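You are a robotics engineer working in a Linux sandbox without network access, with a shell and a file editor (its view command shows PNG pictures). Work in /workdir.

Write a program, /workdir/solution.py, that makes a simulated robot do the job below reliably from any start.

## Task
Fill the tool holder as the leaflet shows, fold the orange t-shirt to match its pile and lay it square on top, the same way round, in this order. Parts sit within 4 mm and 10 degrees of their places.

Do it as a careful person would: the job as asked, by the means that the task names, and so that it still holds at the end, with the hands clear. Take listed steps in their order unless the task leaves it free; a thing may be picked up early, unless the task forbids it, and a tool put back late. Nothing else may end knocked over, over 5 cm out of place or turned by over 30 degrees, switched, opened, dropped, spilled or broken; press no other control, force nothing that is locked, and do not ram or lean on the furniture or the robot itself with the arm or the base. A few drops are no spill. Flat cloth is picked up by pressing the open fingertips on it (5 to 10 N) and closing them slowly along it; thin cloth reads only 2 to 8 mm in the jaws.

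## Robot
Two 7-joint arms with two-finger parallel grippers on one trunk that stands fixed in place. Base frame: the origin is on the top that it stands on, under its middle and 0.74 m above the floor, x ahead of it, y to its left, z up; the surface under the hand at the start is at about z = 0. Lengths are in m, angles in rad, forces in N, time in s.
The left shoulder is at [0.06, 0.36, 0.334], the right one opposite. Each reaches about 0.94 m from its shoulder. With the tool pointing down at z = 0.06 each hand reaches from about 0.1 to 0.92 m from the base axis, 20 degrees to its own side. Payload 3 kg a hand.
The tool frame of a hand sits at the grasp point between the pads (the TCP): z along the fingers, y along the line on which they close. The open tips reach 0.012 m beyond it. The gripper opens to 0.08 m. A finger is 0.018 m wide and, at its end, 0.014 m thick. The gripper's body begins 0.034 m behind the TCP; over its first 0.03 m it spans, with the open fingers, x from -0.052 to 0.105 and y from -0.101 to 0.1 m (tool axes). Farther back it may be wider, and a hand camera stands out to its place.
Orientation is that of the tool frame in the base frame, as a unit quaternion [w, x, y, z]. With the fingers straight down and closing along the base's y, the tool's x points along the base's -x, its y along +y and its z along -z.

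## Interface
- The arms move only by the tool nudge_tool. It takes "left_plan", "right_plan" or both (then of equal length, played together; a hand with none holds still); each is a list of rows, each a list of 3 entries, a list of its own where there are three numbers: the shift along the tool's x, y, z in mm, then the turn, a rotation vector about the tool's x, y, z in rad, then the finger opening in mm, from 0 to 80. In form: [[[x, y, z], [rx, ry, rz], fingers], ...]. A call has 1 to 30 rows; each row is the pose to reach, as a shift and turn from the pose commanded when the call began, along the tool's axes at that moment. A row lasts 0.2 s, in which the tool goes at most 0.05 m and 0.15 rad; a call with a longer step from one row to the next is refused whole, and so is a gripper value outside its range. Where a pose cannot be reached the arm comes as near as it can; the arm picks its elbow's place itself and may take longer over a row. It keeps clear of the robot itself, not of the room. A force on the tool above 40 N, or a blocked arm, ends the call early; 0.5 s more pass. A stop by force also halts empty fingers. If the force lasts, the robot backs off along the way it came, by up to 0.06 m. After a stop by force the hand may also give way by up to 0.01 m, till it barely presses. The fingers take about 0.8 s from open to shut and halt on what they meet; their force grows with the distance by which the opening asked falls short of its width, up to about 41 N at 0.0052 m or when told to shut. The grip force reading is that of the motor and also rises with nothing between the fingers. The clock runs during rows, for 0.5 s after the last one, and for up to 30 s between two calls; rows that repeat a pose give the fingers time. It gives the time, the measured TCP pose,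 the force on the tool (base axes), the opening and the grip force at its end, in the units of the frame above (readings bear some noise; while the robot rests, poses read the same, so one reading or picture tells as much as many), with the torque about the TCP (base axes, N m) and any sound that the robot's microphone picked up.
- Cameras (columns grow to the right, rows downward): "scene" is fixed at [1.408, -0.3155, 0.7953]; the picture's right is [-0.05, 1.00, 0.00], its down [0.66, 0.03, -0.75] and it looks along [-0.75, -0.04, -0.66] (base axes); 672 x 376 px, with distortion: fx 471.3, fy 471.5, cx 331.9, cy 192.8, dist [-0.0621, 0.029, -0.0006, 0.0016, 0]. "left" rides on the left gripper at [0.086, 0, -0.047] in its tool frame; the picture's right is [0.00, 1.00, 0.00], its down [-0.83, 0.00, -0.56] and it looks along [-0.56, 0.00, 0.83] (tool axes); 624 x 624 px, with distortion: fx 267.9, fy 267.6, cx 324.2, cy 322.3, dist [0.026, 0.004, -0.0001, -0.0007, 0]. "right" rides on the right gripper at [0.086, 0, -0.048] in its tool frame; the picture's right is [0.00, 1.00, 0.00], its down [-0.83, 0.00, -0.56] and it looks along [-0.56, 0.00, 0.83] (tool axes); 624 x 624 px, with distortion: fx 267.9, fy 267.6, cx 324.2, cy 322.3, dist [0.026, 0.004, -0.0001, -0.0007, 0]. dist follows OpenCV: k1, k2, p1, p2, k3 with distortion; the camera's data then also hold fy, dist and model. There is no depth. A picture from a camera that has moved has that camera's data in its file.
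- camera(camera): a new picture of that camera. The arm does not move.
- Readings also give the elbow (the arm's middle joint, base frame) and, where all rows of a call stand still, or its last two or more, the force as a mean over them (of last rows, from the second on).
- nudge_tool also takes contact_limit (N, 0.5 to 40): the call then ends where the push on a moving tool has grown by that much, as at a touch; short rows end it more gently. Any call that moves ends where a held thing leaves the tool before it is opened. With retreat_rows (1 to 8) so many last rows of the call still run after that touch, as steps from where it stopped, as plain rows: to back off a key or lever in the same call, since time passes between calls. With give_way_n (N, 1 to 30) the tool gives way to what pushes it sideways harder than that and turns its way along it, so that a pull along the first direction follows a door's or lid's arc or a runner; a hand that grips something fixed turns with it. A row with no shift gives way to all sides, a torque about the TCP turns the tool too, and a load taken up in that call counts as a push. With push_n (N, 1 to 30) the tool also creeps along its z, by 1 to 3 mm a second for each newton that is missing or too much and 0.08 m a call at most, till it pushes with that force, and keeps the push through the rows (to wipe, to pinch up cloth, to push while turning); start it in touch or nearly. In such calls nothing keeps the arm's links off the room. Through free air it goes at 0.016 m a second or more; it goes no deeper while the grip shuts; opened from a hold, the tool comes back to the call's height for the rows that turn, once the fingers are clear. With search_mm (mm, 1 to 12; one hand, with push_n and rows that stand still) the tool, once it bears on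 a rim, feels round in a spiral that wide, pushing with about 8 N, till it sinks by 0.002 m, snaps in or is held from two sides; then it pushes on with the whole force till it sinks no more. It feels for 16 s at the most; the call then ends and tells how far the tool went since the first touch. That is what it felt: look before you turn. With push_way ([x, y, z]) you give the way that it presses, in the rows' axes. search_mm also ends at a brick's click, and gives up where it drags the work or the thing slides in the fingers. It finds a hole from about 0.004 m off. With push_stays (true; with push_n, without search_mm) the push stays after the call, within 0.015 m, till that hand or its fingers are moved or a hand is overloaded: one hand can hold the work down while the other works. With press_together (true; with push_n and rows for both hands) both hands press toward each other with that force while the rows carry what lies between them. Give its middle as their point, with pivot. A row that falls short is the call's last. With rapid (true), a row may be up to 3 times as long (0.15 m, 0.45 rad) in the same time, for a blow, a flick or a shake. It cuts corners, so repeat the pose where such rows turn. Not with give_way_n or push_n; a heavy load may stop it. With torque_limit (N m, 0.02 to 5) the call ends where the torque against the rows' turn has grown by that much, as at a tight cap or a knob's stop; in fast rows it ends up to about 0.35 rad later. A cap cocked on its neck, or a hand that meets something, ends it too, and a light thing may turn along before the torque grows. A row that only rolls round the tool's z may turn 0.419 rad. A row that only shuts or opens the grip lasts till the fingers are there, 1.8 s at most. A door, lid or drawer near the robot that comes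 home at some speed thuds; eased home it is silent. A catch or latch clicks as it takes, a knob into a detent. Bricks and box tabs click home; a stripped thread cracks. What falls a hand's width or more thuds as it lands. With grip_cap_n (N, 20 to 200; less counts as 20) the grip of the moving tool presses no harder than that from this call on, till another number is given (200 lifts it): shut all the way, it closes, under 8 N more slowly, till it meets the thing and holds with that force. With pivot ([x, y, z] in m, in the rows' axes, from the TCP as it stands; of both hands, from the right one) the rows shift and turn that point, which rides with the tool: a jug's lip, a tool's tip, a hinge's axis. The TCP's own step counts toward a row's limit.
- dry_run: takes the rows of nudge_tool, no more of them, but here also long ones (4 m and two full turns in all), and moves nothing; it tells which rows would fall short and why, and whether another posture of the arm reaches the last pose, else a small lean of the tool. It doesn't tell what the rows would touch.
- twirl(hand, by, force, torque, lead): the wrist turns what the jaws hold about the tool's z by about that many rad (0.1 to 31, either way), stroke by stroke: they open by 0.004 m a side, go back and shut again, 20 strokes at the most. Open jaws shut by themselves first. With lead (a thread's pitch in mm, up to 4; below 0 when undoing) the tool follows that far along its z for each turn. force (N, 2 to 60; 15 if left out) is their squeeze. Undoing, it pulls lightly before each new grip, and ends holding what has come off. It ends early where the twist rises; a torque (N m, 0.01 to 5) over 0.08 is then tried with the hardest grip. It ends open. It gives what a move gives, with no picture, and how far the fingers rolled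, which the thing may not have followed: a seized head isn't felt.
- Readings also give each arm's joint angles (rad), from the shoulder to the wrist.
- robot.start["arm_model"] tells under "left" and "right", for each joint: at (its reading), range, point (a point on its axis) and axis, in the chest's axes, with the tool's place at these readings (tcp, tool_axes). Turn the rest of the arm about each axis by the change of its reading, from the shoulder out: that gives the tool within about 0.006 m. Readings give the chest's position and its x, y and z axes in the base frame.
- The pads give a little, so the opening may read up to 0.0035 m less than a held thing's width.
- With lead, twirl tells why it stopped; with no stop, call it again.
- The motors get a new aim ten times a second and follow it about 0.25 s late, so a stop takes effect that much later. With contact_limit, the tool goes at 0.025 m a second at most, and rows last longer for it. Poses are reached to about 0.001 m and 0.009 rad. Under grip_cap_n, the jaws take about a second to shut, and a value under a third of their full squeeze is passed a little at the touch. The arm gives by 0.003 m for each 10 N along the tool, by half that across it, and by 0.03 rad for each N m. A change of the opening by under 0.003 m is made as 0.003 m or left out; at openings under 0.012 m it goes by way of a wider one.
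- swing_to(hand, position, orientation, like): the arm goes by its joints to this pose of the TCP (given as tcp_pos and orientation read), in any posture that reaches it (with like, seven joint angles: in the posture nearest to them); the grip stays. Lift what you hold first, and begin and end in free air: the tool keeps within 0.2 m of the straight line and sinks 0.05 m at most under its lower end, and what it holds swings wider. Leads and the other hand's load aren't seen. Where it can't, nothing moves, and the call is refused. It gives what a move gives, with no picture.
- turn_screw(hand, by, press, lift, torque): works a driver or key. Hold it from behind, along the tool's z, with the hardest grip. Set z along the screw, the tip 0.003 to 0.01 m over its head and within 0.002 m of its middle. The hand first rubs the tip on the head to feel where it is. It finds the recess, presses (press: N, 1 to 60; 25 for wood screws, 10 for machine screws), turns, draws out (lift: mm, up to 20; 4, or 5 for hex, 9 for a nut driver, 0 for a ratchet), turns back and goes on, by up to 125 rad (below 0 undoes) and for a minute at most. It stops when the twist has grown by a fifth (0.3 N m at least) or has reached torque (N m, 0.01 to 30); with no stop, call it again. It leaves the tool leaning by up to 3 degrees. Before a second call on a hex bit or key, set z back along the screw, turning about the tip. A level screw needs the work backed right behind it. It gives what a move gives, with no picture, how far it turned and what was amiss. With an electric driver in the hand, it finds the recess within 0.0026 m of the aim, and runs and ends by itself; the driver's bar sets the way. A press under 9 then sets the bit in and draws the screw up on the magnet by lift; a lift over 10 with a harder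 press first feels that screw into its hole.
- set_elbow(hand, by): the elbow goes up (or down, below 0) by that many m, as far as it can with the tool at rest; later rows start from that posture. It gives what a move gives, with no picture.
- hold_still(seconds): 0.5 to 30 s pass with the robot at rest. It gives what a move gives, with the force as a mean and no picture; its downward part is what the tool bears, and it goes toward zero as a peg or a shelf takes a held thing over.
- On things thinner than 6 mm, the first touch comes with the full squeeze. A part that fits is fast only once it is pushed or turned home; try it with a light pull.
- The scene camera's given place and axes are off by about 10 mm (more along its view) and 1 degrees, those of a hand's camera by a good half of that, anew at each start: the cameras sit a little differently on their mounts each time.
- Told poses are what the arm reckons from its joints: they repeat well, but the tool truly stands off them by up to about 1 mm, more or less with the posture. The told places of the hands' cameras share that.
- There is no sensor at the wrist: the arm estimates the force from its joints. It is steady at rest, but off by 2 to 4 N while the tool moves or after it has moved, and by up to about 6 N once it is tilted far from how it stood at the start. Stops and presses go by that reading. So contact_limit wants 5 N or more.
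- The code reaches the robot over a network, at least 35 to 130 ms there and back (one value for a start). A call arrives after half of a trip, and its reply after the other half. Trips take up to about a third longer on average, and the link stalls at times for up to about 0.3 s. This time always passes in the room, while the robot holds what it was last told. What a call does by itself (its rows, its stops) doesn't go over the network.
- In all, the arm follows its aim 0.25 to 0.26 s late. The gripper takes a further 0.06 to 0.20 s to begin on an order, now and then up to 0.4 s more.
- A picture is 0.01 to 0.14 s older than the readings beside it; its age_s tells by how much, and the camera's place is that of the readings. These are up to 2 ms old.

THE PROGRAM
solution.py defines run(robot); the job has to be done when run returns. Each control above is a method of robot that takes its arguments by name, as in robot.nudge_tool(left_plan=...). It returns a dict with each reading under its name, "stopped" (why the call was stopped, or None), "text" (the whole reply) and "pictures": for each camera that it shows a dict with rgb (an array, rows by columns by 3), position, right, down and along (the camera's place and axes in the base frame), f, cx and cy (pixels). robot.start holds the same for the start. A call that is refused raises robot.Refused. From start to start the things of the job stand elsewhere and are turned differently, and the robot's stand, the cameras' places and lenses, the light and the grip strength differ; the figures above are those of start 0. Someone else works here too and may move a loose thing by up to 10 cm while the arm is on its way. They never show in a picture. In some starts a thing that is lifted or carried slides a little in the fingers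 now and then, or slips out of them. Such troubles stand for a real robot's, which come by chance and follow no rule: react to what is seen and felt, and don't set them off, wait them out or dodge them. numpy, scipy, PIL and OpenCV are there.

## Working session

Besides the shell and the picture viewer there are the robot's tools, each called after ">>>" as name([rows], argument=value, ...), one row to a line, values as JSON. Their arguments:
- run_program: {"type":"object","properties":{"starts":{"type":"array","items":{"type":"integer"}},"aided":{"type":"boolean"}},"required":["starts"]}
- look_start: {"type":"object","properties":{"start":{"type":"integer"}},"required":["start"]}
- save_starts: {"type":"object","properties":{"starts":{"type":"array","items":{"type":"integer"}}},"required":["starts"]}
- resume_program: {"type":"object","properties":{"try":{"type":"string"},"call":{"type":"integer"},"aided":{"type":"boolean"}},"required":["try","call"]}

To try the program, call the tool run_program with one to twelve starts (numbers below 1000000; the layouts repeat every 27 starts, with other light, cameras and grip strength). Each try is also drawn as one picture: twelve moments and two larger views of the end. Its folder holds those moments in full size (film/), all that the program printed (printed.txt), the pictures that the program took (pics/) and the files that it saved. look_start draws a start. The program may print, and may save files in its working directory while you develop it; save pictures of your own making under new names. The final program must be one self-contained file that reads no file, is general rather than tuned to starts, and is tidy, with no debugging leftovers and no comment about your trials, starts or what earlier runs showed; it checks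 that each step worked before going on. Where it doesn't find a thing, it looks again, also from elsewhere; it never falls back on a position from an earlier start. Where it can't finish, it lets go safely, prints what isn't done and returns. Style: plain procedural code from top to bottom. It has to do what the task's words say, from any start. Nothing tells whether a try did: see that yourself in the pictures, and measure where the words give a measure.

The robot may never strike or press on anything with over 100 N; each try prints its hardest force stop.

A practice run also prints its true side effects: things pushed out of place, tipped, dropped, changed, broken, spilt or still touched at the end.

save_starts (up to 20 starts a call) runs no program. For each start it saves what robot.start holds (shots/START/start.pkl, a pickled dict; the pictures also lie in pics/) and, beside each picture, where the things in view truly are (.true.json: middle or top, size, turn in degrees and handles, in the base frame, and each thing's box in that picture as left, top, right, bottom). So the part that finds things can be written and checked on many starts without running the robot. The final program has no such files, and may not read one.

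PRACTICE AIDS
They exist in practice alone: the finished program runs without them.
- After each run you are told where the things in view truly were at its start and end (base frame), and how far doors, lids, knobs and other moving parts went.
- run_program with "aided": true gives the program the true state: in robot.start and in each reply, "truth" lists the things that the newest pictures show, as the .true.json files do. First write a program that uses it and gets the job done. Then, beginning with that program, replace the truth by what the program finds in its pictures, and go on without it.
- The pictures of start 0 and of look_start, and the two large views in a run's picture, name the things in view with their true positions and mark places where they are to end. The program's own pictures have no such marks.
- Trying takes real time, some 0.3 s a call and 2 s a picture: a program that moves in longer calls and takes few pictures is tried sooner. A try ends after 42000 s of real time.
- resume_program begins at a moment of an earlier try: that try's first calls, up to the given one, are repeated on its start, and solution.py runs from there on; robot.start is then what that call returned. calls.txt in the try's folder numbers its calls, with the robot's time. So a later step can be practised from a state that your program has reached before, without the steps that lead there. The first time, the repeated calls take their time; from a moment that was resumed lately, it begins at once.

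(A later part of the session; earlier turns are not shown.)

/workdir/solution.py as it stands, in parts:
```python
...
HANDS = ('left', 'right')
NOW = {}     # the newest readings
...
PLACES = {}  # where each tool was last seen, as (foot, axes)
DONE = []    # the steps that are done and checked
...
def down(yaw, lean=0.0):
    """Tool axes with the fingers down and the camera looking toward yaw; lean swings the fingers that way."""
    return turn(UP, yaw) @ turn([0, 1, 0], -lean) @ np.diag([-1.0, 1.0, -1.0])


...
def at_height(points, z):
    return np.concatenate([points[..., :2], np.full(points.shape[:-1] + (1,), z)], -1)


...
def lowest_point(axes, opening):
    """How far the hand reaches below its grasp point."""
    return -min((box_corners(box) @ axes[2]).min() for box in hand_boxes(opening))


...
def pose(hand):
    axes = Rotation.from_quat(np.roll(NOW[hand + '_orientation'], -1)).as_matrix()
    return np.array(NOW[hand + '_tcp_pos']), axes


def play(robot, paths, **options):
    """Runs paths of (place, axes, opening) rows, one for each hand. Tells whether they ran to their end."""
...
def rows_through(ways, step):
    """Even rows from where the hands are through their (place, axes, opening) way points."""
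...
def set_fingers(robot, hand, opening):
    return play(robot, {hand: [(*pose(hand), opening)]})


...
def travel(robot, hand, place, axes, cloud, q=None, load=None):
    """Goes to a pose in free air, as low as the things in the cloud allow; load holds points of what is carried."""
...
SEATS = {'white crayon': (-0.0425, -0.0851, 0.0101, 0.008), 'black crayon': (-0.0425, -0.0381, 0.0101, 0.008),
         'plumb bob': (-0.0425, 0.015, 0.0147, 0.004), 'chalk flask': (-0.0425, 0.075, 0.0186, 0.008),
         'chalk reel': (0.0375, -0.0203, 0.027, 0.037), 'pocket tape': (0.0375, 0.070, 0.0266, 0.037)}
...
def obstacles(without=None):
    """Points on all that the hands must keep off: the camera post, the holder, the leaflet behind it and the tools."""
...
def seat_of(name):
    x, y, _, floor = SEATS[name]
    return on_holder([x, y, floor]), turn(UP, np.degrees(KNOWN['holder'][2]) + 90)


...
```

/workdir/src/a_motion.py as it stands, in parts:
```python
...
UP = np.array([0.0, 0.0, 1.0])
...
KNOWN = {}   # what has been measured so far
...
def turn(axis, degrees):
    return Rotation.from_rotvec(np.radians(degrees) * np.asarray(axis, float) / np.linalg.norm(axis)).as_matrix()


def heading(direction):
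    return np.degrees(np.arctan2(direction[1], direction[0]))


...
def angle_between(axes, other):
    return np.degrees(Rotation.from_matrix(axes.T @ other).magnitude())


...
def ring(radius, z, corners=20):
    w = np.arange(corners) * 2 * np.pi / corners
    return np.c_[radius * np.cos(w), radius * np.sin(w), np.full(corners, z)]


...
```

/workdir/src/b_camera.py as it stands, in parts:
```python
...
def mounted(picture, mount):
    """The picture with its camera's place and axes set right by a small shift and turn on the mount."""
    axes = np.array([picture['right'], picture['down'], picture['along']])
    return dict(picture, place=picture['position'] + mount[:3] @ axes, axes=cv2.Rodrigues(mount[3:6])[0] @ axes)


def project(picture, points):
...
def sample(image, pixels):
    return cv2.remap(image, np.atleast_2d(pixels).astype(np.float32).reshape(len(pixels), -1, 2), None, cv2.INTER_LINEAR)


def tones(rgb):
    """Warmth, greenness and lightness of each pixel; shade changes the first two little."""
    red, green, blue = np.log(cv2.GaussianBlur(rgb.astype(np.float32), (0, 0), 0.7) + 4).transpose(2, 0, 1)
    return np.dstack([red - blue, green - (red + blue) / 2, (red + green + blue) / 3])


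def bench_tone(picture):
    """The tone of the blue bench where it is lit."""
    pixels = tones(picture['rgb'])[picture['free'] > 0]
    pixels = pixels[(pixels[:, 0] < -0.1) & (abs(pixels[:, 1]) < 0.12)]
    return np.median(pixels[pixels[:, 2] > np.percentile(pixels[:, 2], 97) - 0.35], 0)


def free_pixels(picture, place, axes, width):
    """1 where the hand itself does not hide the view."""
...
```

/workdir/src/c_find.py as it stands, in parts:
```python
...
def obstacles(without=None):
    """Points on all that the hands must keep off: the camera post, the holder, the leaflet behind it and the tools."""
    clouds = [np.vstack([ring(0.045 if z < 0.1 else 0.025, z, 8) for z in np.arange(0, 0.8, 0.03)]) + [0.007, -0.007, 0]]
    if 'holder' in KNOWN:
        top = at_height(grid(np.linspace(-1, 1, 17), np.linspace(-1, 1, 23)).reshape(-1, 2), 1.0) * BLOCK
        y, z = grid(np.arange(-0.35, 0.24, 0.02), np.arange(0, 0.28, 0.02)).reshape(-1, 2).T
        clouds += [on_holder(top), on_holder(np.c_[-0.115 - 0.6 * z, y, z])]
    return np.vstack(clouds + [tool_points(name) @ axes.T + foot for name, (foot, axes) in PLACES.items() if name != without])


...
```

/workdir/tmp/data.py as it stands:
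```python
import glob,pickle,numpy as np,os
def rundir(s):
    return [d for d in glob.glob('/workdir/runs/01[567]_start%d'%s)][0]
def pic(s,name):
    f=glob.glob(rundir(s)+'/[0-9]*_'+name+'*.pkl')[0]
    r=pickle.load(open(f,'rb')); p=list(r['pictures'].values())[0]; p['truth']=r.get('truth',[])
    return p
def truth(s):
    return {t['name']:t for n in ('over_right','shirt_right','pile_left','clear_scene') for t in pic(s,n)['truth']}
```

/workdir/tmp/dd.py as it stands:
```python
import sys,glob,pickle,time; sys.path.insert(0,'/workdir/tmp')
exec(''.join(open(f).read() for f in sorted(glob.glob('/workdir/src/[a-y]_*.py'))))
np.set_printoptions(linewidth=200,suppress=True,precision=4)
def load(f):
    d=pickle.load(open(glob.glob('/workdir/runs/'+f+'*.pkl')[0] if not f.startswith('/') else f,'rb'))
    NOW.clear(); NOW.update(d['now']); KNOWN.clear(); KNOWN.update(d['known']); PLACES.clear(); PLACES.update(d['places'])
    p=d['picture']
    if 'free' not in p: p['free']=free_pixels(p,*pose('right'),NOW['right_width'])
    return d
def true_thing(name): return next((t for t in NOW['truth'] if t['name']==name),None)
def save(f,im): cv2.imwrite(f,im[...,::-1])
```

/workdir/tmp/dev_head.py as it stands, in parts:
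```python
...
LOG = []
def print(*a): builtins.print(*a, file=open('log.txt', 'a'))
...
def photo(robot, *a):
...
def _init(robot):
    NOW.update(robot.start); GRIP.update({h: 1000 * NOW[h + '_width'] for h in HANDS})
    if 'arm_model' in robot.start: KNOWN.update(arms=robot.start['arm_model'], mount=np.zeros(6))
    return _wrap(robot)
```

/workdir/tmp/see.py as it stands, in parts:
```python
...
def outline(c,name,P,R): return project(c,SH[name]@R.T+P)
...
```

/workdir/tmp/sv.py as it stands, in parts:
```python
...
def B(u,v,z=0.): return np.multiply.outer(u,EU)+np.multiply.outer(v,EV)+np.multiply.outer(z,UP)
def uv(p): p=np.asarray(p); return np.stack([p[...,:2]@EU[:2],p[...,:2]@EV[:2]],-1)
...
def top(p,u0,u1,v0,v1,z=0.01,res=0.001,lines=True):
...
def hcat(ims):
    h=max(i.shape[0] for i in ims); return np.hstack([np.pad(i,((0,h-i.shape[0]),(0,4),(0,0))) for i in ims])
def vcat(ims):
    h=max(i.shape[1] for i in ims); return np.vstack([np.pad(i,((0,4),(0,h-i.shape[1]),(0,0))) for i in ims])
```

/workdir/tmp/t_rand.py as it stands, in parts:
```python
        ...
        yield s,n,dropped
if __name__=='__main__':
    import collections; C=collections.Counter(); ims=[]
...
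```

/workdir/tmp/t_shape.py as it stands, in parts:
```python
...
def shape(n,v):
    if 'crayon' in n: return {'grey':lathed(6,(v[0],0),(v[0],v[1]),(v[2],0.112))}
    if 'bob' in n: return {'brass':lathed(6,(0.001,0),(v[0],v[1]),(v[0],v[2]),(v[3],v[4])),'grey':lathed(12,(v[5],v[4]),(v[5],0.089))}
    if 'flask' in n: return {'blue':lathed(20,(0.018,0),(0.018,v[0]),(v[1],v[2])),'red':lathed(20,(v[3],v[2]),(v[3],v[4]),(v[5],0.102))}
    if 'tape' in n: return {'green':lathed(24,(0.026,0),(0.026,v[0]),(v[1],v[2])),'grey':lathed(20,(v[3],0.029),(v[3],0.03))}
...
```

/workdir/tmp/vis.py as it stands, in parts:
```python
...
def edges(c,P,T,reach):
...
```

```bash
cd /workdir; cat > src/e_cloth.py <<'E'


# ---------------------------------------------------------------- finding the shirt and its pile

# A shirt's frame has x from the collar toward the hem or the fold, and y to the left of that.
PILE_TOP = 0.042
PARKED = np.array([0.4, 0.55, 0.25])  # where the left hand is out of the way and out of sight


def on_level(picture, pixels, z):
    lens = np.array([[picture['f'], 0, picture['cx']], [0, picture['fy'], picture['cy']], [0, 0, 1]])
    rays = cv2.undistortPoints(pixels.astype(float), lens, np.array(picture['dist']))[:, 0] @ picture['axes'][:2] + picture['axes'][2]
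    return picture['place'] + rays * (z - picture['place'][2]) / rays[:, 2:]


def area(outline):
    return cv2.contourArea(outline[:, :2].astype(np.float32))


def orange_patches(picture, z):
    """The large orange things, taken to lie at the height z, as (outline, whether it is wholly in view)."""
    warm = tones(picture['rgb'])[..., 0] - KNOWN['bench'][0]
    core = cv2.morphologyEx((warm * picture['free'] > 1.4).astype(np.uint8), cv2.MORPH_OPEN, np.ones((3, 3)))
    contours = cv2.findContours(cv2.dilate(core, np.ones((3, 3))) & (warm > 0.8), cv2.RETR_EXTERNAL, cv2.CHAIN_APPROX_NONE)[0]
    patches = [(on_level(picture, pixels, z), sample(picture['free'], pixels).min() > 0.9) for pixels in contours if len(pixels) > 100]
    return [(outline, whole) for outline, whole in patches if 0.015 < area(outline) < 0.4 and np.linalg.norm(outline.mean(0)) < 0.9]


def square_frames(outline):
    """The four frames that line up with most of an outline's edges."""
    steps = np.roll(outline, -8, 0) - np.roll(outline, 8, 0)
    yaws = np.arange(0, 90, 0.25)
    yaw = yaws[np.exp(4 * np.cos(4 * np.radians(heading(steps.T) - yaws[:, None]))).sum(1).argmax()]
    return [turn(UP, yaw + 90 * k) for k in range(4)]


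def frame_like(outline, axes):
    return min(square_frames(outline), key=lambda frame: angle_between(frame, axes))


def farthest(points, x, y):
    return points[(points[:, :2] @ [x, y]).argmax()]


def bounds(outline, axes):
    """The middle and the size of the box round an outline."""
    low, high = np.percentile(outline @ axes, [1.5, 98.5], axis=0)
    return axes @ (low + high) / 2, (high - low)[:2]


def print_middle(picture, outline):
    """The middle of the dark print on a folded shirt, which lies toward its fold."""
    middle = outline.mean(0)
    spots = (middle + np.linspace(0.1, 0.85, 30)[:, None, None] * (outline - middle))
    red = np.log(cv2.GaussianBlur(picture['rgb'][..., 0].astype(np.float32), (0, 0), 1) + 4)
    ink = sample(cv2.morphologyEx(red, cv2.MORPH_BLACKHAT, np.ones((9, 9))), project(picture, spots))
    return spots[ink > np.percentile(ink, 95)].mean(0)
E
cat > tmp/a.py <<'E'
from sv import *
import data
ims=[]
P=np.load('piles.npy')
for s in range(26):
  for n in ('shirt_right','pile_right'):
    r=pickle.load(open(glob.glob(data.rundir(s)+'/[0-9]*_'+n+'*.pkl')[0],'rb'))
    p=mounted(data.pic(s,n),pickle.load(open('mounts.pkl','rb'))[s][:6] if 0 else np.zeros(6))
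    ax=np.array([-0.83*np.array(p['down'])-0.56*np.array(p['along']),p['right'],-0.56*np.array(p['down'])+0.83*np.array(p['along'])]).T
    p['free']=free_pixels(p,p['position']-ax@[0.086,0,-0.048],ax,0.08)
    KNOWN['bench']=bench_tone(p)
    pat=orange_patches(p,0.003 if n=='shirt_right' else PILE_TOP)
    txt=[(round(area(o),3),bool(w)) for o,w in pat]
    if n=='pile_right':
        o=min(pat,key=lambda t:np.linalg.norm(uv(t[0].mean(0))-P[s,:2]))[0]
        ink=print_middle(p,o)-o.mean(0)
        F=max(square_frames(o),key=lambda f:f[:,0]@ink); m,sz=bounds(o,F)
        print(s,txt,'d',np.round(uv(m)-P[s,:2],3),'dyaw',round(heading(F[:,0])-45-(P[s,2]%180-90),1),'size',sz.round(3),'ink',(ink@F).round(3)[:2])
        if s in (0,4,9,16,18,25):
            im=top(p,P[s,0]-.17,P[s,0]+.17,P[s,1]-.17,P[s,1]+.17,PILE_TOP,lines=False)
            px=lambda q:np.round((uv(q)-P[s,:2]+[.17,-.17])*[1000,-1000]).astype(np.int32)
            cv2.polylines(im,[px(o)],True,(0,255,0)); 
            box=np.array([[1,1,0],[1,-1,0],[-1,-1,0],[-1,1,0]])*[.122,.1075,0]@turn(UP,45+P[s,2]%180-90).T+B(*P[s,:2])
            cv2.polylines(im,[px(box)],True,(255,255,255)); ims.append(im)
    elif s%4==0:
        o=max(pat,key=lambda t:area(t[0]))[0]
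        F=max(square_frames(o),key=lambda f:np.sum(o@f[:,0]>(o@f[:,0]).max()-0.015)); L=o@F
        print(s,'shirt',txt,round(heading(F[:,0]),1),[uv(F@farthest(L,*d)).round(3).tolist() for d in ((-1,.15),(-1,-.15),(0,1),(0,-1),(1,1),(1,-1))])
save('/workdir/tmp/o.png',vcat([hcat(ims[:3]),hcat(ims[3:])]))
E
cd tmp; python3 a.py
```

```text
0 shirt [(0.035, False), (0.19, True)] 45.2 [[-0.074, -0.375], [-0.073, -0.492], [0.049, -0.155], [0.052, -0.71], [0.42, -0.252], [0.422, -0.608]]
0 [(0.043, True), (0.039, False)] d [ 0.002 -0.006] dyaw 0.8 size [0.224 0.211] ink [0.048 0.001]
1 [(0.04, True), (0.036, False)] d [ 0.002 -0.017] dyaw 0.2 size [0.218 0.202] ink [0.041 0.002]
2 [(0.041, True), (0.04, False)] d [ 0.008 -0.009] dyaw 0.5 size [0.218 0.206] ink [0.049 0.002]
3 [(0.046, True), (0.038, False)] d [-0.    -0.001] dyaw -1.8 size [0.234 0.216] ink [0.044 0.002]
4 shirt [(0.039, False), (0.184, True)] 45.0 [[-0.068, -0.37], [-0.067, -0.487], [0.052, -0.153], [0.054, -0.702], [0.419, -0.252], [0.418, -0.604]]
4 [(0.042, True), (0.04, False)] d [ 0.003 -0.006] dyaw -0.5 size [0.221 0.204] ink [0.028 0.005]
5 [(0.04, True), (0.037, False)] d [-0.006 -0.012] dyaw -0.0 size [0.218 0.202] ink [ 0.032 -0.001]
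6 [(0.045, True), (0.043, False)] d [ 0.    -0.007] dyaw 0.5 size [0.231 0.215] ink [0.043 0.002]
7 [(0.045, True), (0.037, False)] d [ 0.002 -0.007] dyaw 0.2 size [0.229 0.212] ink [0.04  0.001]
8 shirt [(0.054, False), (0.193, True)] 45.8 [[-0.076, -0.379], [-0.074, -0.497], [0.046, -0.156], [0.051, -0.717], [0.421, -0.253], [0.426, -0.611]]
8 [(0.043, True), (0.039, False)] d [ 0.002 -0.004] dyaw 0.5 size [0.228 0.207] ink [ 0.044 -0.   ]
9 [(0.044, True), (0.035, False)] d [-0.004 -0.01 ] dyaw -0.5 size [0.226 0.209] ink [ 0.049 -0.001]
10 [(0.042, True), (0.037, False)] d [ 0.006 -0.011] dyaw -0.2 size [0.222 0.205] ink [ 0.046 -0.002]
11 [(0.045, True), (0.037, False)] d [ 0.    -0.009] dyaw -1.2 size [0.228 0.219] ink [0.042 0.001]
12 shirt [(0.035, False), (0.196, True)] 45.0 [[-0.083, -0.371], [-0.083, -0.491], [0.042, -0.149], [0.042, -0.715], [0.418, -0.249], [0.42, -0.613]]
12 [(0.044, True), (0.038, False)] d [-0.001 -0.009] dyaw -0.2 size [0.229 0.213] ink [ 0.043 -0.001]
13 [(0.04, True), (0.038, False)] d [-0.003 -0.005] dyaw -1.0 size [0.219 0.203] ink [ 0.045 -0.004]
14 [(0.043, True), (0.039, False)] d [-0.001 -0.006] dyaw -0.8 size [0.227 0.209] ink [ 0.049 -0.003]
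15 [(0.046, True), (0.038, False)] d [-0.002 -0.002] dyaw -1.0 size [0.232 0.214] ink [0.037 0.   ]
16 shirt [(0.038, False), (0.191, True)] 45.0 [[-0.075, -0.369], [-0.074, -0.488], [0.049, -0.149], [0.05, -0.707], [0.421, -0.252], [0.42, -0.607]]
16 [(0.043, True), (0.039, False)] d [ 0.    -0.003] dyaw -0.2 size [0.224 0.207] ink [ 0.048 -0.   ]
17 [(0.044, True), (0.035, False)] d [-0.004 -0.008] dyaw -0.5 size [0.229 0.212] ink [0.041 0.004]
18 [(0.044, True), (0.038, False)] d [-0.    -0.009] dyaw -1.2 size [0.226 0.213] ink [0.044 0.001]
19 [(0.046, True), (0.038, False)] d [ 0.008 -0.009] dyaw 0.0 size [0.234 0.214] ink [ 0.048 -0.008]
20 shirt [(0.047, False), (0.186, True)] 45.5 [[-0.071, -0.378], [-0.071, -0.495], [0.049, -0.162], [0.053, -0.713], [0.415, -0.256], [0.419, -0.61]]
20 [(0.041, True), (0.039, False)] d [ 0.006 -0.006] dyaw 1.2 size [0.222 0.204] ink [0.033 0.001]
21 [(0.044, True), (0.04, False)] d [ 0.007 -0.001] dyaw 0.8 size [0.231 0.211] ink [0.051 0.   ]
22 [(0.041, True), (0.048, False)] d [ 0.004 -0.006] dyaw 0.3 size [0.22  0.207] ink [0.03  0.001]
23 [(0.039, True), (0.038, False)] d [-0.001 -0.009] dyaw -0.8 size [0.216 0.202] ink [ 0.043 -0.001]
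24 shirt [(0.036, False), (0.195, True)] 45.0 [[-0.083, -0.369], [-0.082, -0.49], [0.04, -0.145], [0.044, -0.711], [0.416, -0.248], [0.417, -0.609]]
24 [(0.044, True), (0.037, False)] d [-0.001 -0.008] dyaw -0.5 size [0.226 0.21 ] ink [0.023 0.002]
25 [(0.042, True), (0.039, False)] d [-0.002 -0.002] dyaw -0.0 size [0.228 0.205] ink [ 0.034 -0.006]
```

View /workdir/tmp/o.png

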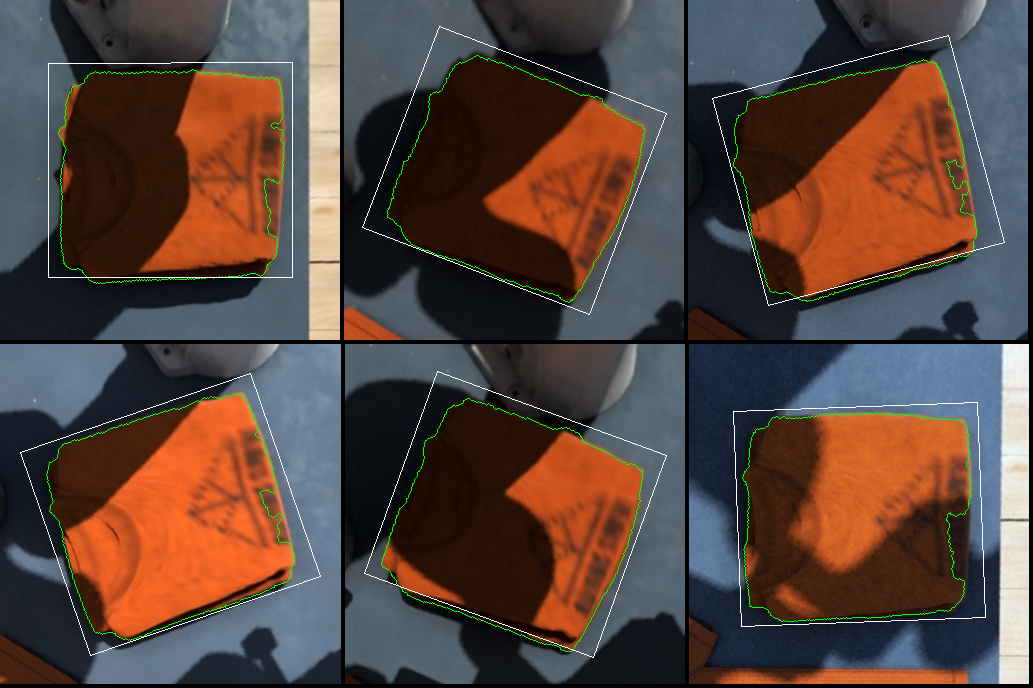

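```bash
cd /workdir; cat >> src/e_cloth.py <<'E'


def look_down(robot, spot, z, yaw):
    """The outline of the orange thing nearest to a spot, from straight above it; looks again where it is cut off."""
    if np.linalg.norm(pose('left')[0] - PARKED) > 0.05:
        travel(robot, 'left', PARKED, down(30), obstacles())
    set_fingers(robot, 'right', 80)
    for height, slant in ((0.43, 0), (0.43, 0), (0.48, 30), (0.48, -30)):
        hand = down(yaw + slant, -20)
        travel(robot, 'right', at_height(spot, height) - hand @ [0.086, 0, -0.048], hand, obstacles())
        picture = photo(robot)
        patches = orange_patches(picture, z)
        if patches:
            outline, whole = min(patches, key=lambda patch: np.linalg.norm((patch[0].mean(0) - spot)[:2]))
            if whole and np.linalg.norm((outline.mean(0) - spot)[:2]) < 0.05:
                return outline, picture
            spot = outline.mean(0)
    raise RuntimeError('the shirt or its pile was not found')


def hull_of(outline):
    """Evenly spread points on an outline's convex hull."""
    corners = outline[ConvexHull(outline[:, :2]).vertices]
    return np.vstack([np.linspace(a, b, 1 + int(np.linalg.norm(b - a) / 0.0015), endpoint=False)
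                      for a, b in zip(corners, np.roll(corners, -1, 0))])


def find_shirts(robot):
    """Notes roughly where the shirt and its pile lie."""
    for x, y, yaw in ((0.5, -0.1, 45), (0.35, 0.0, 0), (0.5, -0.25, 90), (0.3, -0.15, 45)):
        travel(robot, 'right', np.array([x, y, 0.42]), down(yaw, -20), obstacles())
        patches = sorted((outline for outline, _ in orange_patches(photo(robot), 0.02)), key=area)
        if len(patches) > 1:
            KNOWN.update(shirt=(patches[-1].mean(0), None), pile=(patches[-2].mean(0), None, None))
            return
    raise RuntimeError('the shirt and its pile were not found')


def measure_pile(robot):
    """Notes the pile's middle, frame and size."""
    outline, picture = look_down(robot, KNOWN['pile'][0], PILE_TOP - 0.008, 0)
    outline = hull_of(outline)
    axes = max(square_frames(outline), key=lambda frame: frame[:, 0] @ (print_middle(picture, outline) - outline.mean(0)))
    middle, size = bounds(outline, axes)
    KNOWN['pile'] = at_height(middle, 0), axes, size
    print('pile', uv(middle), heading(axes[:, 0]) - 45, size)


def measure_shirt(robot, z):
    """The shirt's frame, with its origin in the middle of the collar, and its outline in that frame."""
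    spot, axes = KNOWN['shirt']
    outline = look_down(robot, spot, z, 45)[0]
    if axes is None:
        axes = max(square_frames(outline), key=lambda frame: np.sum(outline @ frame[:, 0] > (outline @ frame[:, 0]).max() - 0.015))
    axes = frame_like(outline, axes)
    KNOWN['shirt'] = outline.mean(0), axes
    collar = at_height(farthest(outline @ axes, -1, 0.15) + farthest(outline @ axes, -1, -0.15), 0) / 2
    local = outline @ axes - collar
    print('shirt', uv(axes @ collar), heading(axes[:, 0]) - 45, local.min(0)[:2], local.max(0)[:2])
    return axes @ collar, axes, local
E
cat > src/f_shirt.py <<'E'


# ---------------------------------------------------------------- folding the shirt

def go(robot, ways, step=0.03):
    return play(robot, rows_through(ways, step))


def pinch_edges(robot, edges, bite, thickness):
    """Pinches the cloth's edge at each hand's (point, outward direction, tool axes). Tells whether all hands hold cloth.

    The inner finger holds the cloth down, a bite from its edge, while the outer one scoops it up.
    """
    opening, paths = 1000 * bite + 8, {}
    for hand, (point, outward, axes) in edges.items():
        inner = at_height(point - bite * outward, lowest_point(axes, 0) + thickness - 0.0025)
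        rows = [(inner + outward * width / 2000, axes, width) for width in np.linspace(opening, 0, 8)]
        set_fingers(robot, hand, opening)
        if not travel(robot, hand, at_height(rows[0][0], 0.07), axes, obstacles()):
            raise RuntimeError('the shirt is out of reach')
        paths[hand] = [(rows[0][0] + z * UP, axes, opening) for z in (0.03, 0.012, 0.004, 0)] + rows + rows[-1:] * 2
    play(robot, paths)
    show('pinched')
    return holds_cloth(edges)


def holds_cloth(hands):
    return all(NOW[hand + '_width'] > 0.0015 for hand in hands)


def arc(start, end, height, count):
    """Points on a bow from start to end."""
    w = np.linspace(0, np.pi, count + 1)[1:, None]
    return start + (end - start) * (1 - np.cos(w)) / 2 + height * np.sin(w) * UP


def stroke_out(robot, forward, length, opening=25):
    """Lets go and strokes the pinched edge flat in each hand's forward direction."""
    paths = {}
    for hand, direction in forward.items():
        place, axes = pose(hand)
        paths[hand] = [(place, axes, 15)] + [(place + part * length * direction, axes, opening) for part in (0.15, 0.4, 0.7, 1)]
        paths[hand] += [(place + length * direction + z * UP, axes, opening) for z in (0.01, 0.035, 0.06)]
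    play(robot, paths)


def fold_side(robot, side):
    """Folds the left (1) or right (-1) side in over the back, and slides the shirt until its other side is in reach."""
    origin, axes, outline = measure_shirt(robot, 0.003)
    outward, crease, bite = side * axes[:, 1], KNOWN['pile'][2][1] / 2 + 0.012, 0.024
    corners = {'left': farthest(outline, 1, side) - [0.015, 0, 0], 'right': farthest(outline, 0, side) + [0.016, -0.004 * side, 0]}
    hands = {'left': axes @ down(0), 'right': axes @ down(0, -30)}
    pinch_edges(robot, {hand: (origin + axes @ corners[hand], outward, hands[hand]) for hand in HANDS}, bite, 0.003)
    paths = {}
    for hand in HANDS:
        start, reach = pose(hand)[0], side * corners[hand][1] - bite - crease
        paths[hand] = [(place, hands[hand], 0) for place in arc(start + 0.009 * UP, start + 0.009 * UP - 2 * reach * outward, 0.75 * reach, 13)]
    play(robot, paths)
    show('over')
    other = origin + axes @ farthest(outline, 1, -side)
    slide = np.linalg.norm((other - KNOWN['arms']['left']['point'][0])[:2]) - 0.765
    if slide > 0:
        ends = {hand: paths[hand][-1][0] for hand in HANDS}
        go(robot, {hand: [(ends[hand] - 0.0075 * UP, hands[hand], 0), (ends[hand] - 0.0075 * UP + slide * axes[:, 1], hands[hand], 0),
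                          (ends[hand] + slide * axes[:, 1], hands[hand], 0)] for hand in HANDS}, 0.012)
    stroke_out(robot, {hand: -outward for hand in HANDS}, 0.05)
    KNOWN['shirt'] = KNOWN['shirt'][0] + (max(slide, 0) - 0.03 * side) * axes[:, 1], axes


def fold_hem(robot):
    """Draws the strip away from the right arm's base and folds its hem up to the shoulders."""
    origin, axes, outline = measure_shirt(robot, 0.006)
    along, bite, draw = axes[:, 0], 0.028, 0.11
    corners = {'left': farthest(outline, 1, 1) - [0, 0.022, 0], 'right': farthest(outline, 1, -1) + [0, 0.022, 0]}
    hands = {'left': axes @ down(-90, 8), 'right': axes @ down(90, 8)}
    pinch_edges(robot, {hand: (origin + axes @ corners[hand], along, hands[hand]) for hand in HANDS}, bite, 0.005)
    ways = {}
    for hand in HANDS:
        start = at_height(pose(hand)[0] + draw * along, 0.03)
        reach = corners[hand][0] - bite - (KNOWN['pile'][2][0] + 0.032)
        ways[hand] = [(start - (draw - 0.005) * along, hands[hand], 0), (start, hands[hand], 0)]
        ways[hand] += [(place, turn(axes[:, 1], min(15, 1.2 * k)) @ hands[hand], 0)
                       for k, place in enumerate(arc(start, start - 2 * reach * along + 0.005 * UP, 0.62 * reach, 20))]
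    go(robot, ways)
    show('over')
    stroke_out(robot, {hand: -along for hand in HANDS}, 0.04)
    KNOWN['shirt'] = origin + (draw + 0.12) * along, axes


def turn_onto_pile(robot):
    """Takes the folded shirt by its far side and turns it over, like a page, onto the pile."""
    middle, square, (length, width) = KNOWN['pile']
    _, axes, outline = origin, _, _ = measure_shirt(robot, 0.015)
    bite, ends = 0.036, np.percentile(outline[:, 0], [1.5, 98.5])
    spots = {'left': ends[1] - 0.03, 'right': ends[0] + 0.065}
    edges = {hand: np.array([x, outline[abs(outline[:, 0] - x) < 0.015, 1].min(), 0]) for hand, x in spots.items()}
    leans = {'left': down(0, -45), 'right': down(0, -20)}
    hands = {hand: axes @ turn([1, 0, 0], 8) @ leans[hand] for hand in HANDS}
    pinch_edges(robot, {hand: (origin + axes @ edges[hand], -axes[:, 1], hands[hand]) for hand in ('right', 'left')}, bite, 0.01)
    ways, reach = {}, width - bite
    for hand in HANDS:
        start = pose(hand)[0] + 0.01 * UP
        end = middle + square @ [spots[hand] - ends.mean(), width / 2 - bite + 0.01, PILE_TOP + 0.033]
        landing = at_height(start + 2 * reach * (end - start) / np.linalg.norm(end - start), 0.095)
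        last = square @ turn(UP, -20 * (hand == 'left')) @ turn([1, 0, 0], 15) @ leans[hand]
        twist = Rotation.from_matrix(last @ hands[hand].T).as_rotvec()
        ways[hand] = [(place, Rotation.from_rotvec(twist * k / 17).as_matrix() @ hands[hand], 0)
                      for k, place in enumerate(arc(start, landing, 0.6 * reach, 18))]
        ways[hand] += [(end + 0.012 * UP - 0.02 * square[:, 1], last, 0), (end, last, 0)]
    go(robot, {hand: way[:9] for hand, way in ways.items()}); peek(robot, 'up')
    go(robot, {hand: way[9:] for hand, way in ways.items()})
    show('on'); peek(robot, 'on')
    stroke_out(robot, {hand: square[:, 1] for hand in HANDS}, 0.05, 28)
    show('out')
E
cat > tmp/dev_cloth.py <<'E'

EU = np.array([1, 1, 0]) / 2 ** .5; EV = np.array([-1, 1, 0]) / 2 ** .5
np.set_printoptions(precision=3, suppress=True, linewidth=200)
def uv(p): p = np.asarray(p); return np.stack([p[..., :2] @ EU[:2], p[..., :2] @ EV[:2]], -1)
def show(tag):
    print('  ', tag, NOW['clock'], *[f"| {h[0]} {np.r_[uv(pose(h)[0]), pose(h)[0][2]]} F{NOW[h + '_contact_force']} w{NOW[h + '_width']}" for h in HANDS])
def peek(robot, tag, cams=('right', 'left')):
    for c in cams:
        cv2.imwrite('peek_%02d_%s_%s.jpg' % (len(LOG), tag, c), robot.camera(camera=c)['pictures'][c]['rgb'][..., ::-1])
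def _resume(robot, f):
    d = pickle.load(open(f, 'rb')); robot = _init(robot)
    KNOWN.update(d['known']); DONE[:] = list(SEATS); PLACES.update({n: seat_of(n) for n in SEATS})
    return robot
def _keep(tag):
    pickle.dump(dict(known=KNOWN), open('state_%s.pkl' % tag, 'wb')); print('STATE', tag, NOW['clock'])
E
ls runs/037_start2 | tail -22; cat > tmp/mk.sh <<'E'
#!/bin/bash
cd /workdir; cat src/[a-y]_*.py tmp/dev_head.py tmp/dev_cloth.py $1 > solution.py; python3 -m pyflakes solution.py 2>/dev/null | head; python3 -c "import ast;ast.parse(open('solution.py').read())"
E
chmod +x tmp/mk.sh
```

```text
02_find_holder.pkl
03_find_holder.pkl
04_look_round.pkl
05_pick_up.pkl
06_look_round.pkl
07_pick_up.pkl
08_look_round.pkl
09_pick_up.pkl
10_look_round.pkl
11_pick_up.pkl
12_look_round.pkl
13_pick_up.pkl
14_look_round.pkl
15_pick_up.pkl
16_look_round.pkl
calls.txt
film
film.png
log.txt
pics
printed.txt
solution.py
```

```bash
cd /workdir; python3 - <<'E'
s=open('src/c_find.py').read()
s=s.replace("""    return np.vstack(clouds + [tool_points""","""    if 'pile' in KNOWN:
        clouds += [at_height(KNOWN['pile'][0] + ring(radius, 0), 0.045) for radius in (0.04, 0.08, 0.12)]
    return np.vstack(clouds + [tool_points""")
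s=s.replace("the holder, the leaflet behind it and the tools.","the holder, the leaflet, the pile and the tools.")
open('src/c_find.py','w').write(s)
E
cat > tmp/r1.py <<'E'

def run(robot):
    robot = _resume(robot, '/workdir/runs/037_start2/16_look_round.pkl')
    find_shirts(robot); measure_pile(robot); _keep('a')
    fold_side(robot, 1); _keep('b')
    fold_side(robot, -1); _keep('c')
    fold_hem(robot); _keep('d')
    measure_pile(robot); _keep('e')
    turn_onto_pile(robot); _keep('f')
    look_down(robot, KNOWN['pile'][0], 0.05, 0)
E
tmp/mk.sh tmp/r1.py
```

```text
(no output)
```

>>> resume_program(try="037_start2", call=196)

```text
start 2: the program ran to its end; ended at 456 s after 93 calls; force stops 0; side effects: crew tee is still touched; picture: runs/038_start2/film.png
truly, at the start (base frame, m): chalk reel middle [0.88, -0.347, 0.016], turned 143.0 degrees; pocket tape middle [0.802, -0.402, 0.015], turned 140.0 degrees; plumb bob middle [0.751, -0.324, 0.013], turned 132.0 degrees; white crayon middle [0.741, -0.263, 0.009], turned 135.0 degrees; black crayon middle [0.661, -0.269, 0.009], turned 133.0 degrees; chalk flask middle [0.9, -0.477, 0.051], turned 157.0 degrees; orange t-shirt middle [0.418, -0.19, 0.002], its own corners (two of the hem, then the upper outer ends) [[0.473, 0.122, 0.002], [0.73, -0.136, 0.003], [0.522, -0.474, 0.003], [0.134, -0.086, 0.003]], the middle of its top edge [0.259, -0.349, 0.002], 100% lying open; tool holder leaflet middle [0.52, -0.769, 0.133], turned 137.0 degrees
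truly, at the end (base frame, m): chalk reel middle [0.766, -0.498, 0.053], turned 135.0 degrees; pocket tape middle [0.686, -0.417, 0.052], turned 45.0 degrees; plumb bob middle [0.668, -0.512, 0.049], turned -44.0 degrees; white crayon middle [0.739, -0.583, 0.064], turned -19.0 degrees; black crayon middle [0.705, -0.55, 0.064], turned -11.0 degrees; chalk flask middle [0.626, -0.472, 0.059], turned 125.0 degrees; orange t-shirt middle [0.179, 0.174, 0.052], its own corners (two of the hem, then the upper outer ends) [[0.159, 0.045, 0.052], [0.051, 0.146, 0.05], [0.161, 0.138, 0.046], [0.16, 0.16, 0.056]], the middle of its top edge [0.093, 0.082, 0.043], 31% lying open; folded orange t-shirt middle [0.154, 0.174, 0.031], turned 134.0 degrees; folded orange t-shirt middle [0.165, 0.167, 0.01], turned 128.0 degrees
```

```bash
cd /workdir; cat runs/038_start2/log.txt; ls runs/038_start2; cat > tmp/cs.py <<'E'
"sheet of the look_down photos of a run: cs.py 038_start2 [first]"
from sv import *
def views(run,first=0,res=0.0014):
    ims=[]
    for f in sorted(glob.glob('/workdir/runs/%s/[0-9]*_look_down.pkl'%run))[first:]:
        d=load(f); p=d['picture']; c=uv(p['place']); flat=abs(c[1]+0.4)<0.17 and any(np.ptp(uv(o)[:,0])>0.4 for o,w in orange_patches(p,0.003) if w)
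        z=0.004 if flat else 0.02 if c[1]<-0.2 else 0.045
        a,b=(0.3,0.3) if flat else (0.17,0.17)
        r=res if flat else res*0.17/0.3
        im=top(p,c[0]-a,c[0]+a,c[1]-b,c[1]+b,z,r); im=(255*(im/255.)**0.75).astype(np.uint8)
        cv2.putText(im,f.split('/')[-1][:2],(5,im.shape[0]-8),0,0.6,(0,255,0),2); ims.append(im)
    return ims
if __name__=='__main__':
    ims=views(sys.argv[1],int(sys.argv[2]) if len(sys.argv)>2 else 0)
    if len(sys.argv)>3: ims+=[cv2.resize(cv2.imread(f)[...,::-1],(429,429)) for f in sorted(glob.glob('/workdir/runs/%s/peek*%s*.jpg'%(sys.argv[1],sys.argv[3].strip('.'))))]
    save('/workdir/tmp/o.png',vcat([hcat(ims[k:k+3]) for k in range(0,len(ims),3)]))
E
cd tmp; python3 cs.py 038_start2 1
```

```text
   0 find_shirts None 308.5 None
   1 look_down None 315.9 None
pile [0.236 0.   ] -5.0 [0.236 0.21 ]
STATE a 315.9
   2 look_down None 320.5 None
   3 look_down None 322.6 None
   4 look_down None 325.2 None
shirt [-0.077 -0.429] 0.25 [-0.001 -0.281] [0.501 0.28 ]
   pinched 337.8 | l [ 0.401 -0.272  0.014] F[-0.2, 2.2, 3.8] w0.0036 | r [ 0.06  -0.177  0.017] F[-3.0, 0.4, 8.1] w0.0019
   over 341.0 | l [ 0.401 -0.349  0.021] F[0.0, 0.0, 1.2] w0.0036 | r [ 0.061 -0.448  0.025] F[-0.6, -1.0, 0.5] w0.0019
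STATE b 345.6
   5 look_down None 353.1 None
shirt [-0.074 -0.364] -1.250000000000007 [-0.001 -0.28 ] [0.5   0.117]
   pinched 365.9 | l [ 0.405 -0.531  0.015] F[2.0, -0.8, 3.7] w0.0054 | r [ 0.06  -0.62   0.017] F[0.8, -3.1, 3.1] w0.0024
   over 369.1 | l [ 0.407 -0.453  0.023] F[1.1, -0.9, -2.5] w0.0054 | r [ 0.065 -0.348  0.024] F[-1.3, -2.6, 1.7] w0.0024
STATE c 371.4
   6 look_down None 379.0 None
shirt [-0.073 -0.325] -6.750000000000007 [-0.001 -0.107] [0.5   0.122]
   pinched 392.3 | l [ 0.401 -0.288  0.017] F[2.8, 0.5, 6.6] w0.0046 | r [ 0.386 -0.462  0.018] F[-0.1, 1.3, 2.9] w0.0032
   over 399.8 | l [ 0.12  -0.254  0.035] F[2.4, -0.7, 1.1] w0.0043 | r [ 0.094 -0.427  0.036] F[0.0, -0.2, 1.9] w0.0031
STATE d 402.6
   7 look_down None 414.8 None
pile [0.235 0.   ] -5.0 [0.236 0.21 ]
STATE e 414.8
   8 look_down None 419.3 None
shirt [ 0.034 -0.339] -6.0 [-0.001 -0.107] [0.258 0.124]
   pinched 432.8 | l [ 0.251 -0.433  0.025] F[0.5, -3.7, 3.5] w0.0075 | r [ 0.091 -0.414  0.025] F[2.1, -1.8, 1.7] w0.0087
   text 439.9 ["right hand out of reach, approached as far as the arm can: row 16 (row 16: the arm would meet the robot's body; short by 0.019 m and 0.0 rad)"]
   on 439.9 | l [0.338 0.071 0.075] F[1.0, -2.5, 0.8] w0.0077 | r [0.178 0.068 0.085] F[0.9, -1.7, -0.2] w0.0082
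   text 446.5 ["right hand out of reach, approached as far as the arm can: row 2 (row 2: the arm would meet the robot's body; short by 0.007 m and 0.0 rad)"]
   out 446.5 | l [0.339 0.078 0.076] F[2.6, -0.6, 0.5] w0.0277 | r [0.178 0.068 0.085] F[0.0, -2.4, 0.1] w0.0282
STATE f 446.5
   9 look_down None 455.2 None
00_find_shirts.pkl
01_look_down.pkl
02_look_down.pkl
03_look_down.pkl
04_look_down.pkl
05_look_down.pkl
06_look_down.pkl
07_look_down.pkl
08_look_down.pkl
09_look_down.pkl
calls.txt
film
film.png
log.txt
peek_09_on_left.jpg
peek_09_on_right.jpg
peek_09_up_left.jpg
peek_09_up_right.jpg
pics
printed.txt
solution.py
state_a.pkl
state_b.pkl
state_c.pkl
state_d.pkl
state_e.pkl
state_f.pkl
```

View /workdir/tmp/o.png

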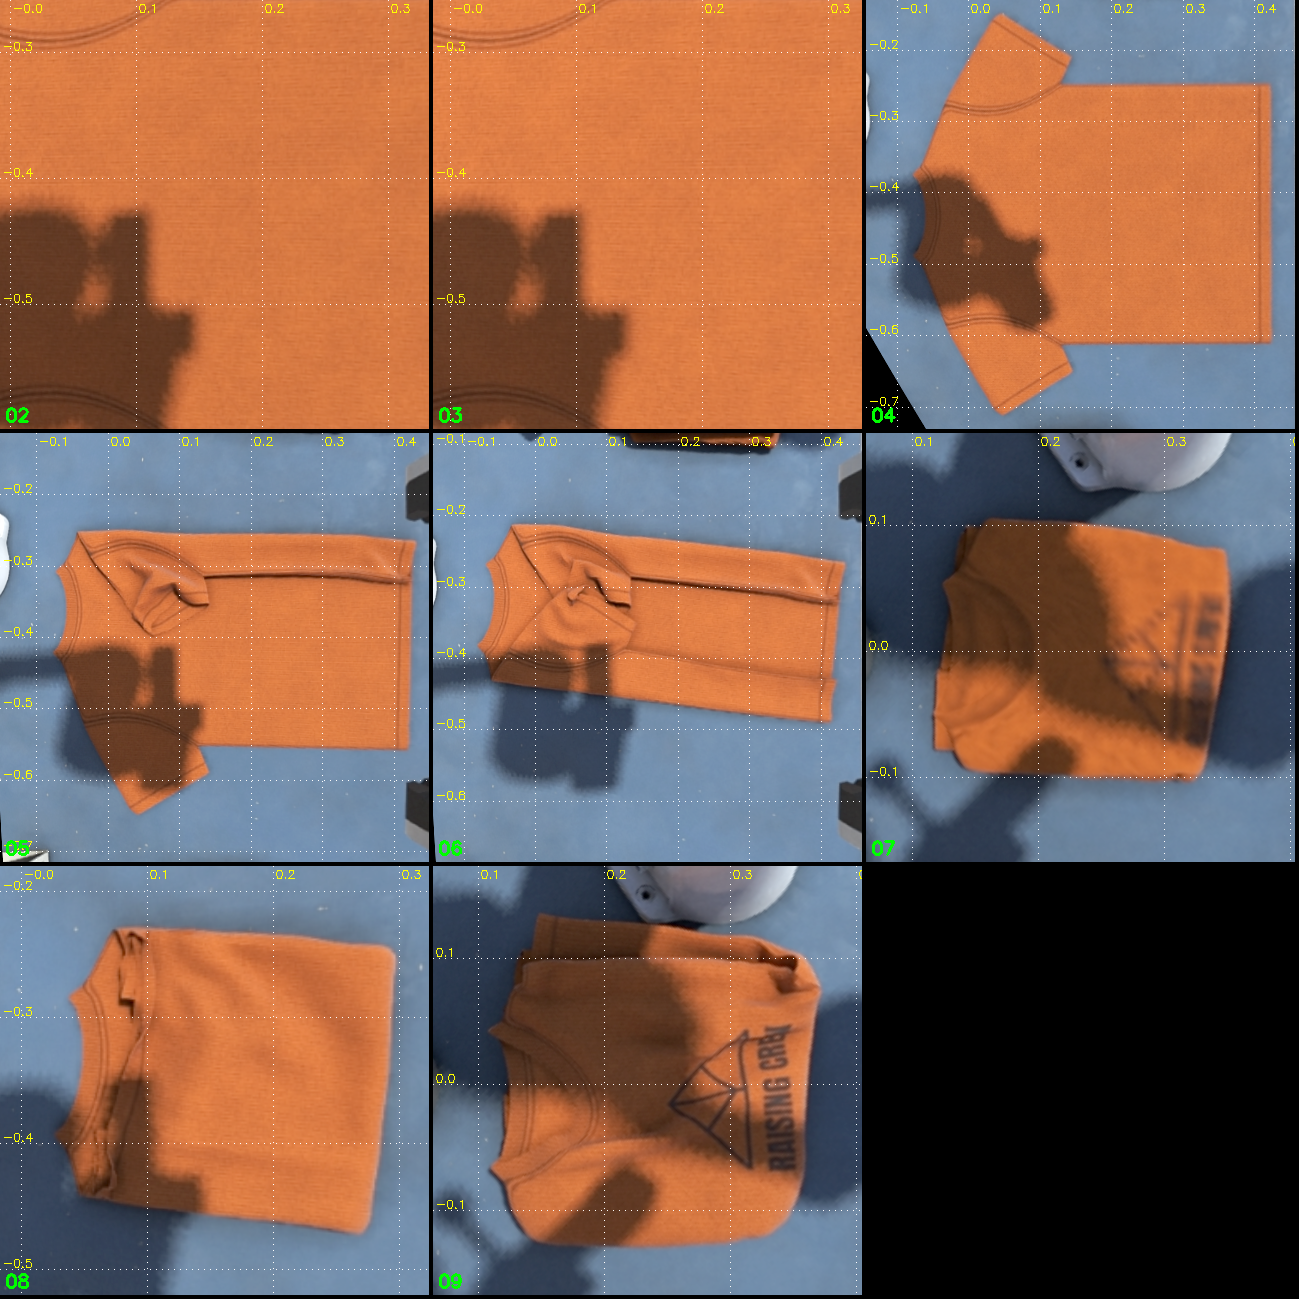

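```bash
cd /workdir/runs/038_start2; ls -l --time-style=full-iso *.pkl *.jpg | awk '{print $7,$9}' | sort | cut -c1-8,19-; sed -n '197,400p' calls.txt | cut -c1-60 | awk '{printf "%s; ", $0} END{print ""}' | cut -c1-3500; grep -n "def dry" -A8 /workdir/tmp/lib1.py
```

```text
02:20:41 00_find_shirts.pkl
02:20:47 01_look_down.pkl
02:20:47 state_a.pkl
02:20:51 02_look_down.pkl
02:20:54 03_look_down.pkl
02:20:57 04_look_down.pkl
02:22:27 state_b.pkl
02:22:32 05_look_down.pkl
02:23:43 state_c.pkl
02:23:49 06_look_down.pkl
02:25:53 state_d.pkl
02:26:03 07_look_down.pkl
02:26:03 state_e.pkl
02:26:07 08_look_down.pkl
02:27:24 peek_09_up_right.jpg
02:27:26 peek_09_up_left.jpg
02:28:20 peek_09_on_right.jpg
02:28:23 peek_09_on_left.jpg
02:29:48 state_f.pkl
02:31:20 09_look_down.pkl
197 307.7 s swing_to; 198 308.5 s nudge_tool; 199 308.9 s camera; 200 311.0 s swing_to; 201 311.8 s nudge_tool; 202 312.6 s nudge_tool; 203 315.1 s swing_to; 204 315.9 s nudge_tool; 205 316.3 s camera; 206 317.2 s nudge_tool; 207 319.7 s swing_to; 208 320.5 s nudge_tool; 209 320.9 s camera; 210 321.8 s swing_to; 211 322.6 s nudge_tool; 212 323.0 s camera; 213 324.4 s swing_to; 214 325.2 s nudge_tool; 215 325.6 s camera; 216 326.8 s nudge_tool; 217 329.4 s swing_to; 218 330.2 s nudge_tool; 219 331.6 s nudge_tool; 220 333.6 s swing_to; 221 334.4 s nudge_tool; 222 337.8 s nudge_tool; 223 341.0 s nudge_tool; 224 343.2 s nudge_tool; 225 345.6 s nudge_tool; 226 348.3 s swing_to; 227 349.1 s nudge_tool; 228 350.5 s nudge_tool; 229 352.2 s swing_to; 230 353.1 s nudge_tool; 231 353.5 s camera; 232 354.5 s nudge_tool; 233 358.0 s swing_to; 234 358.8 s nudge_tool; 235 360.0 s nudge_tool; 236 361.7 s swing_to; 237 362.4 s nudge_tool; 238 365.9 s nudge_tool; 239 369.1 s nudge_tool; 240 371.4 s nudge_tool; 241 374.1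 s swing_to; 242 374.9 s nudge_tool; 243 376.3 s nudge_tool; 244 378.2 s swing_to; 245 379.0 s nudge_tool; 246 379.4 s camera; 247 380.4 s nudge_tool; 248 382.9 s swing_to; 249 383.7 s nudge_tool; 250 384.9 s nudge_tool; 251 388.1 s swing_to; 252 388.9 s nudge_tool; 253 392.3 s nudge_tool; 254 399.0 s nudge_tool; 255 399.8 s nudge_tool; 256 402.6 s nudge_tool; 257 406.4 s swing_to; 258 407.2 s nudge_tool; 259 408.4 s nudge_tool; 260 411.2 s swing_to; 261 414.0 s swing_to; 262 414.8 s nudge_tool; 263 415.2 s camera; 264 416.1 s nudge_tool; 265 418.5 s swing_to; 266 419.3 s nudge_tool; 267 419.7 s camera; 268 420.9 s nudge_tool; 269 422.8 s swing_to; 270 423.6 s nudge_tool; 271 425.6 s nudge_tool; 272 428.6 s swing_to; 273 429.4 s nudge_tool; 274 432.8 s nudge_tool; 275 435.9 s nudge_tool; 276 436.0 s camera; 277 436.1 s camera; 278 439.9 s nudge_tool; 279 440.0 s camera; 280 440.1 s camera; 281 446.5 s nudge_tool; 282 447.5 s nudge_tool; 283 449.8 s swing_to; 284 450.6 s nudge_tool; 285 451.8 s nudge_tool; 286 452.6 s nudge_tool; 287 454.4 s swing_to; 288 455.2 s nudge_tool; 289 455.6 s camera; 
119:def dry(robot, paths):
120-    r = robot.dry_run(**{h + '_plan': rows(h, p) for h, p in paths.items()})
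121-    return {k: v for k, v in r.items() if 'short' in k}, r['text']
122-
123-ARM = {'left': {'at': [0.42708, 0.31015, 0.10367, 1.82457, -0.0363, 1.00985, 0.54524], 'range': [[-2.86234, 2.86234], [-1.72788, 1.72788], [-2.86234, 2.86234], [0.10472, 3.03687], [-2.86234, 2.86234], [-0.57596, 3.12414], [-3.64774, 2.07694]], 'point': [[0.06, 0.36, 0.0], [0.06, 0.36, 0.0], [0.1478, 0.32, 0.301], [0.2154, 0.2799, 0.2759], [0.5322, 0.0911, 0.141], [0.5322, 0.0911, 0.141], [0.6073, 0.0454, 0.0339]], 'axis': [[0.0, 0.0, -1.0], [0.4143, 0.9102, 0.0], [-0.2778, 0.1264, -0.9523], [0.5017, 0.8645, -0.0316], [-0.7232, 0.4392, 0.533], [0.5186, 0.855, -0.0008], [0.0013, 0.0002, 1.0]], 'tcp': [0.6072, 0.0454, -0.0661], 'tool_axes': [[-1.0, -0.0001, 0.0013], [-0.0001, 1.0, -0.0002], [-0.0013, -0.0002, -1.0]]}, 'right': {'at': [0.01449, 0.3187, -0.01571, 1.81165, 0.00611, 1.01212, -0.00419], 'range': [[-2.86234, 2.86234], [-1.72788, 1.72788], [-2.86234, 2.86234], [0.10472, 3.03687], [-2.86234, 2.86234], [-0.57596, 3.12414], [-3.64774, 2.07694]], 'point': [[0.06, -0.36, 0.0], [0.06, -0.36, 0.0], [0.159, -0.3586, 0.3001], [0.2373, -0.3587, 0.2743], [0.6066, -0.3595, 0.1404], [0.6066, -0.3595, 0.1404], [0.6945, -0.3598, 0.0334]], 'axis': [[0.0, 0.0, 1.0], [-0.0145, 0.9999, 0.0], [0.3132, 0.0045, 0.9497], [0.0004, 1.0, -0.0049], [0.8476, -0.0029, -0.5307], [0.0037, 1.0, 0.0003], [-0.0007, 0.0003, -1.0]], 'tcp': [0.6944, -0.3598, -0.0666], 'tool_axes': [[-1.0, -0.0006, 0.0007], [-0.0006, 1.0, 0.0003], [-0.0007, 0.0003, -1.0]]}}
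124-CHEST = np.array([0, 0, 0.334])
125-
126-def fk(hand, q):
127-    m = ARM[hand]; R = np.eye(3); t = CHEST; pts = []; ax = []
```

```bash
cd /workdir/tmp; cat > a.py <<'E'
from sv import *
R='/workdir/runs/038_start2/'
ims=[cv2.resize(cv2.imread(R+'peek_09_%s.jpg'%n)[...,::-1],(400,400)) for n in ('up_right','up_left','on_right','on_left')]
f=sorted(glob.glob(R+'film/*'))
print(f)
last=cv2.imread(f[-1])[...,::-1]; print(last.shape)
save('/workdir/tmp/o.png',vcat([hcat(ims[:3]),hcat([ims[3],cv2.resize(last[40:200,400:672],None,fx=2.5,fy=2.5)])]))
E
python3 a.py
```

```text
['/workdir/runs/038_start2/film/00_0s.png', '/workdir/runs/038_start2/film/01_25s.png', '/workdir/runs/038_start2/film/02_54s.png', '/workdir/runs/038_start2/film/03_83s.png', '/workdir/runs/038_start2/film/04_105s.png', '/workdir/runs/038_start2/film/05_132s.png', '/workdir/runs/038_start2/film/06_155s.png', '/workdir/runs/038_start2/film/07_192s.png', '/workdir/runs/038_start2/film/08_238s.png', '/workdir/runs/038_start2/film/09_294s.png', '/workdir/runs/038_start2/film/10_369s.png', '/workdir/runs/038_start2/film/11_456s.png']
(400, 640, 3)
```

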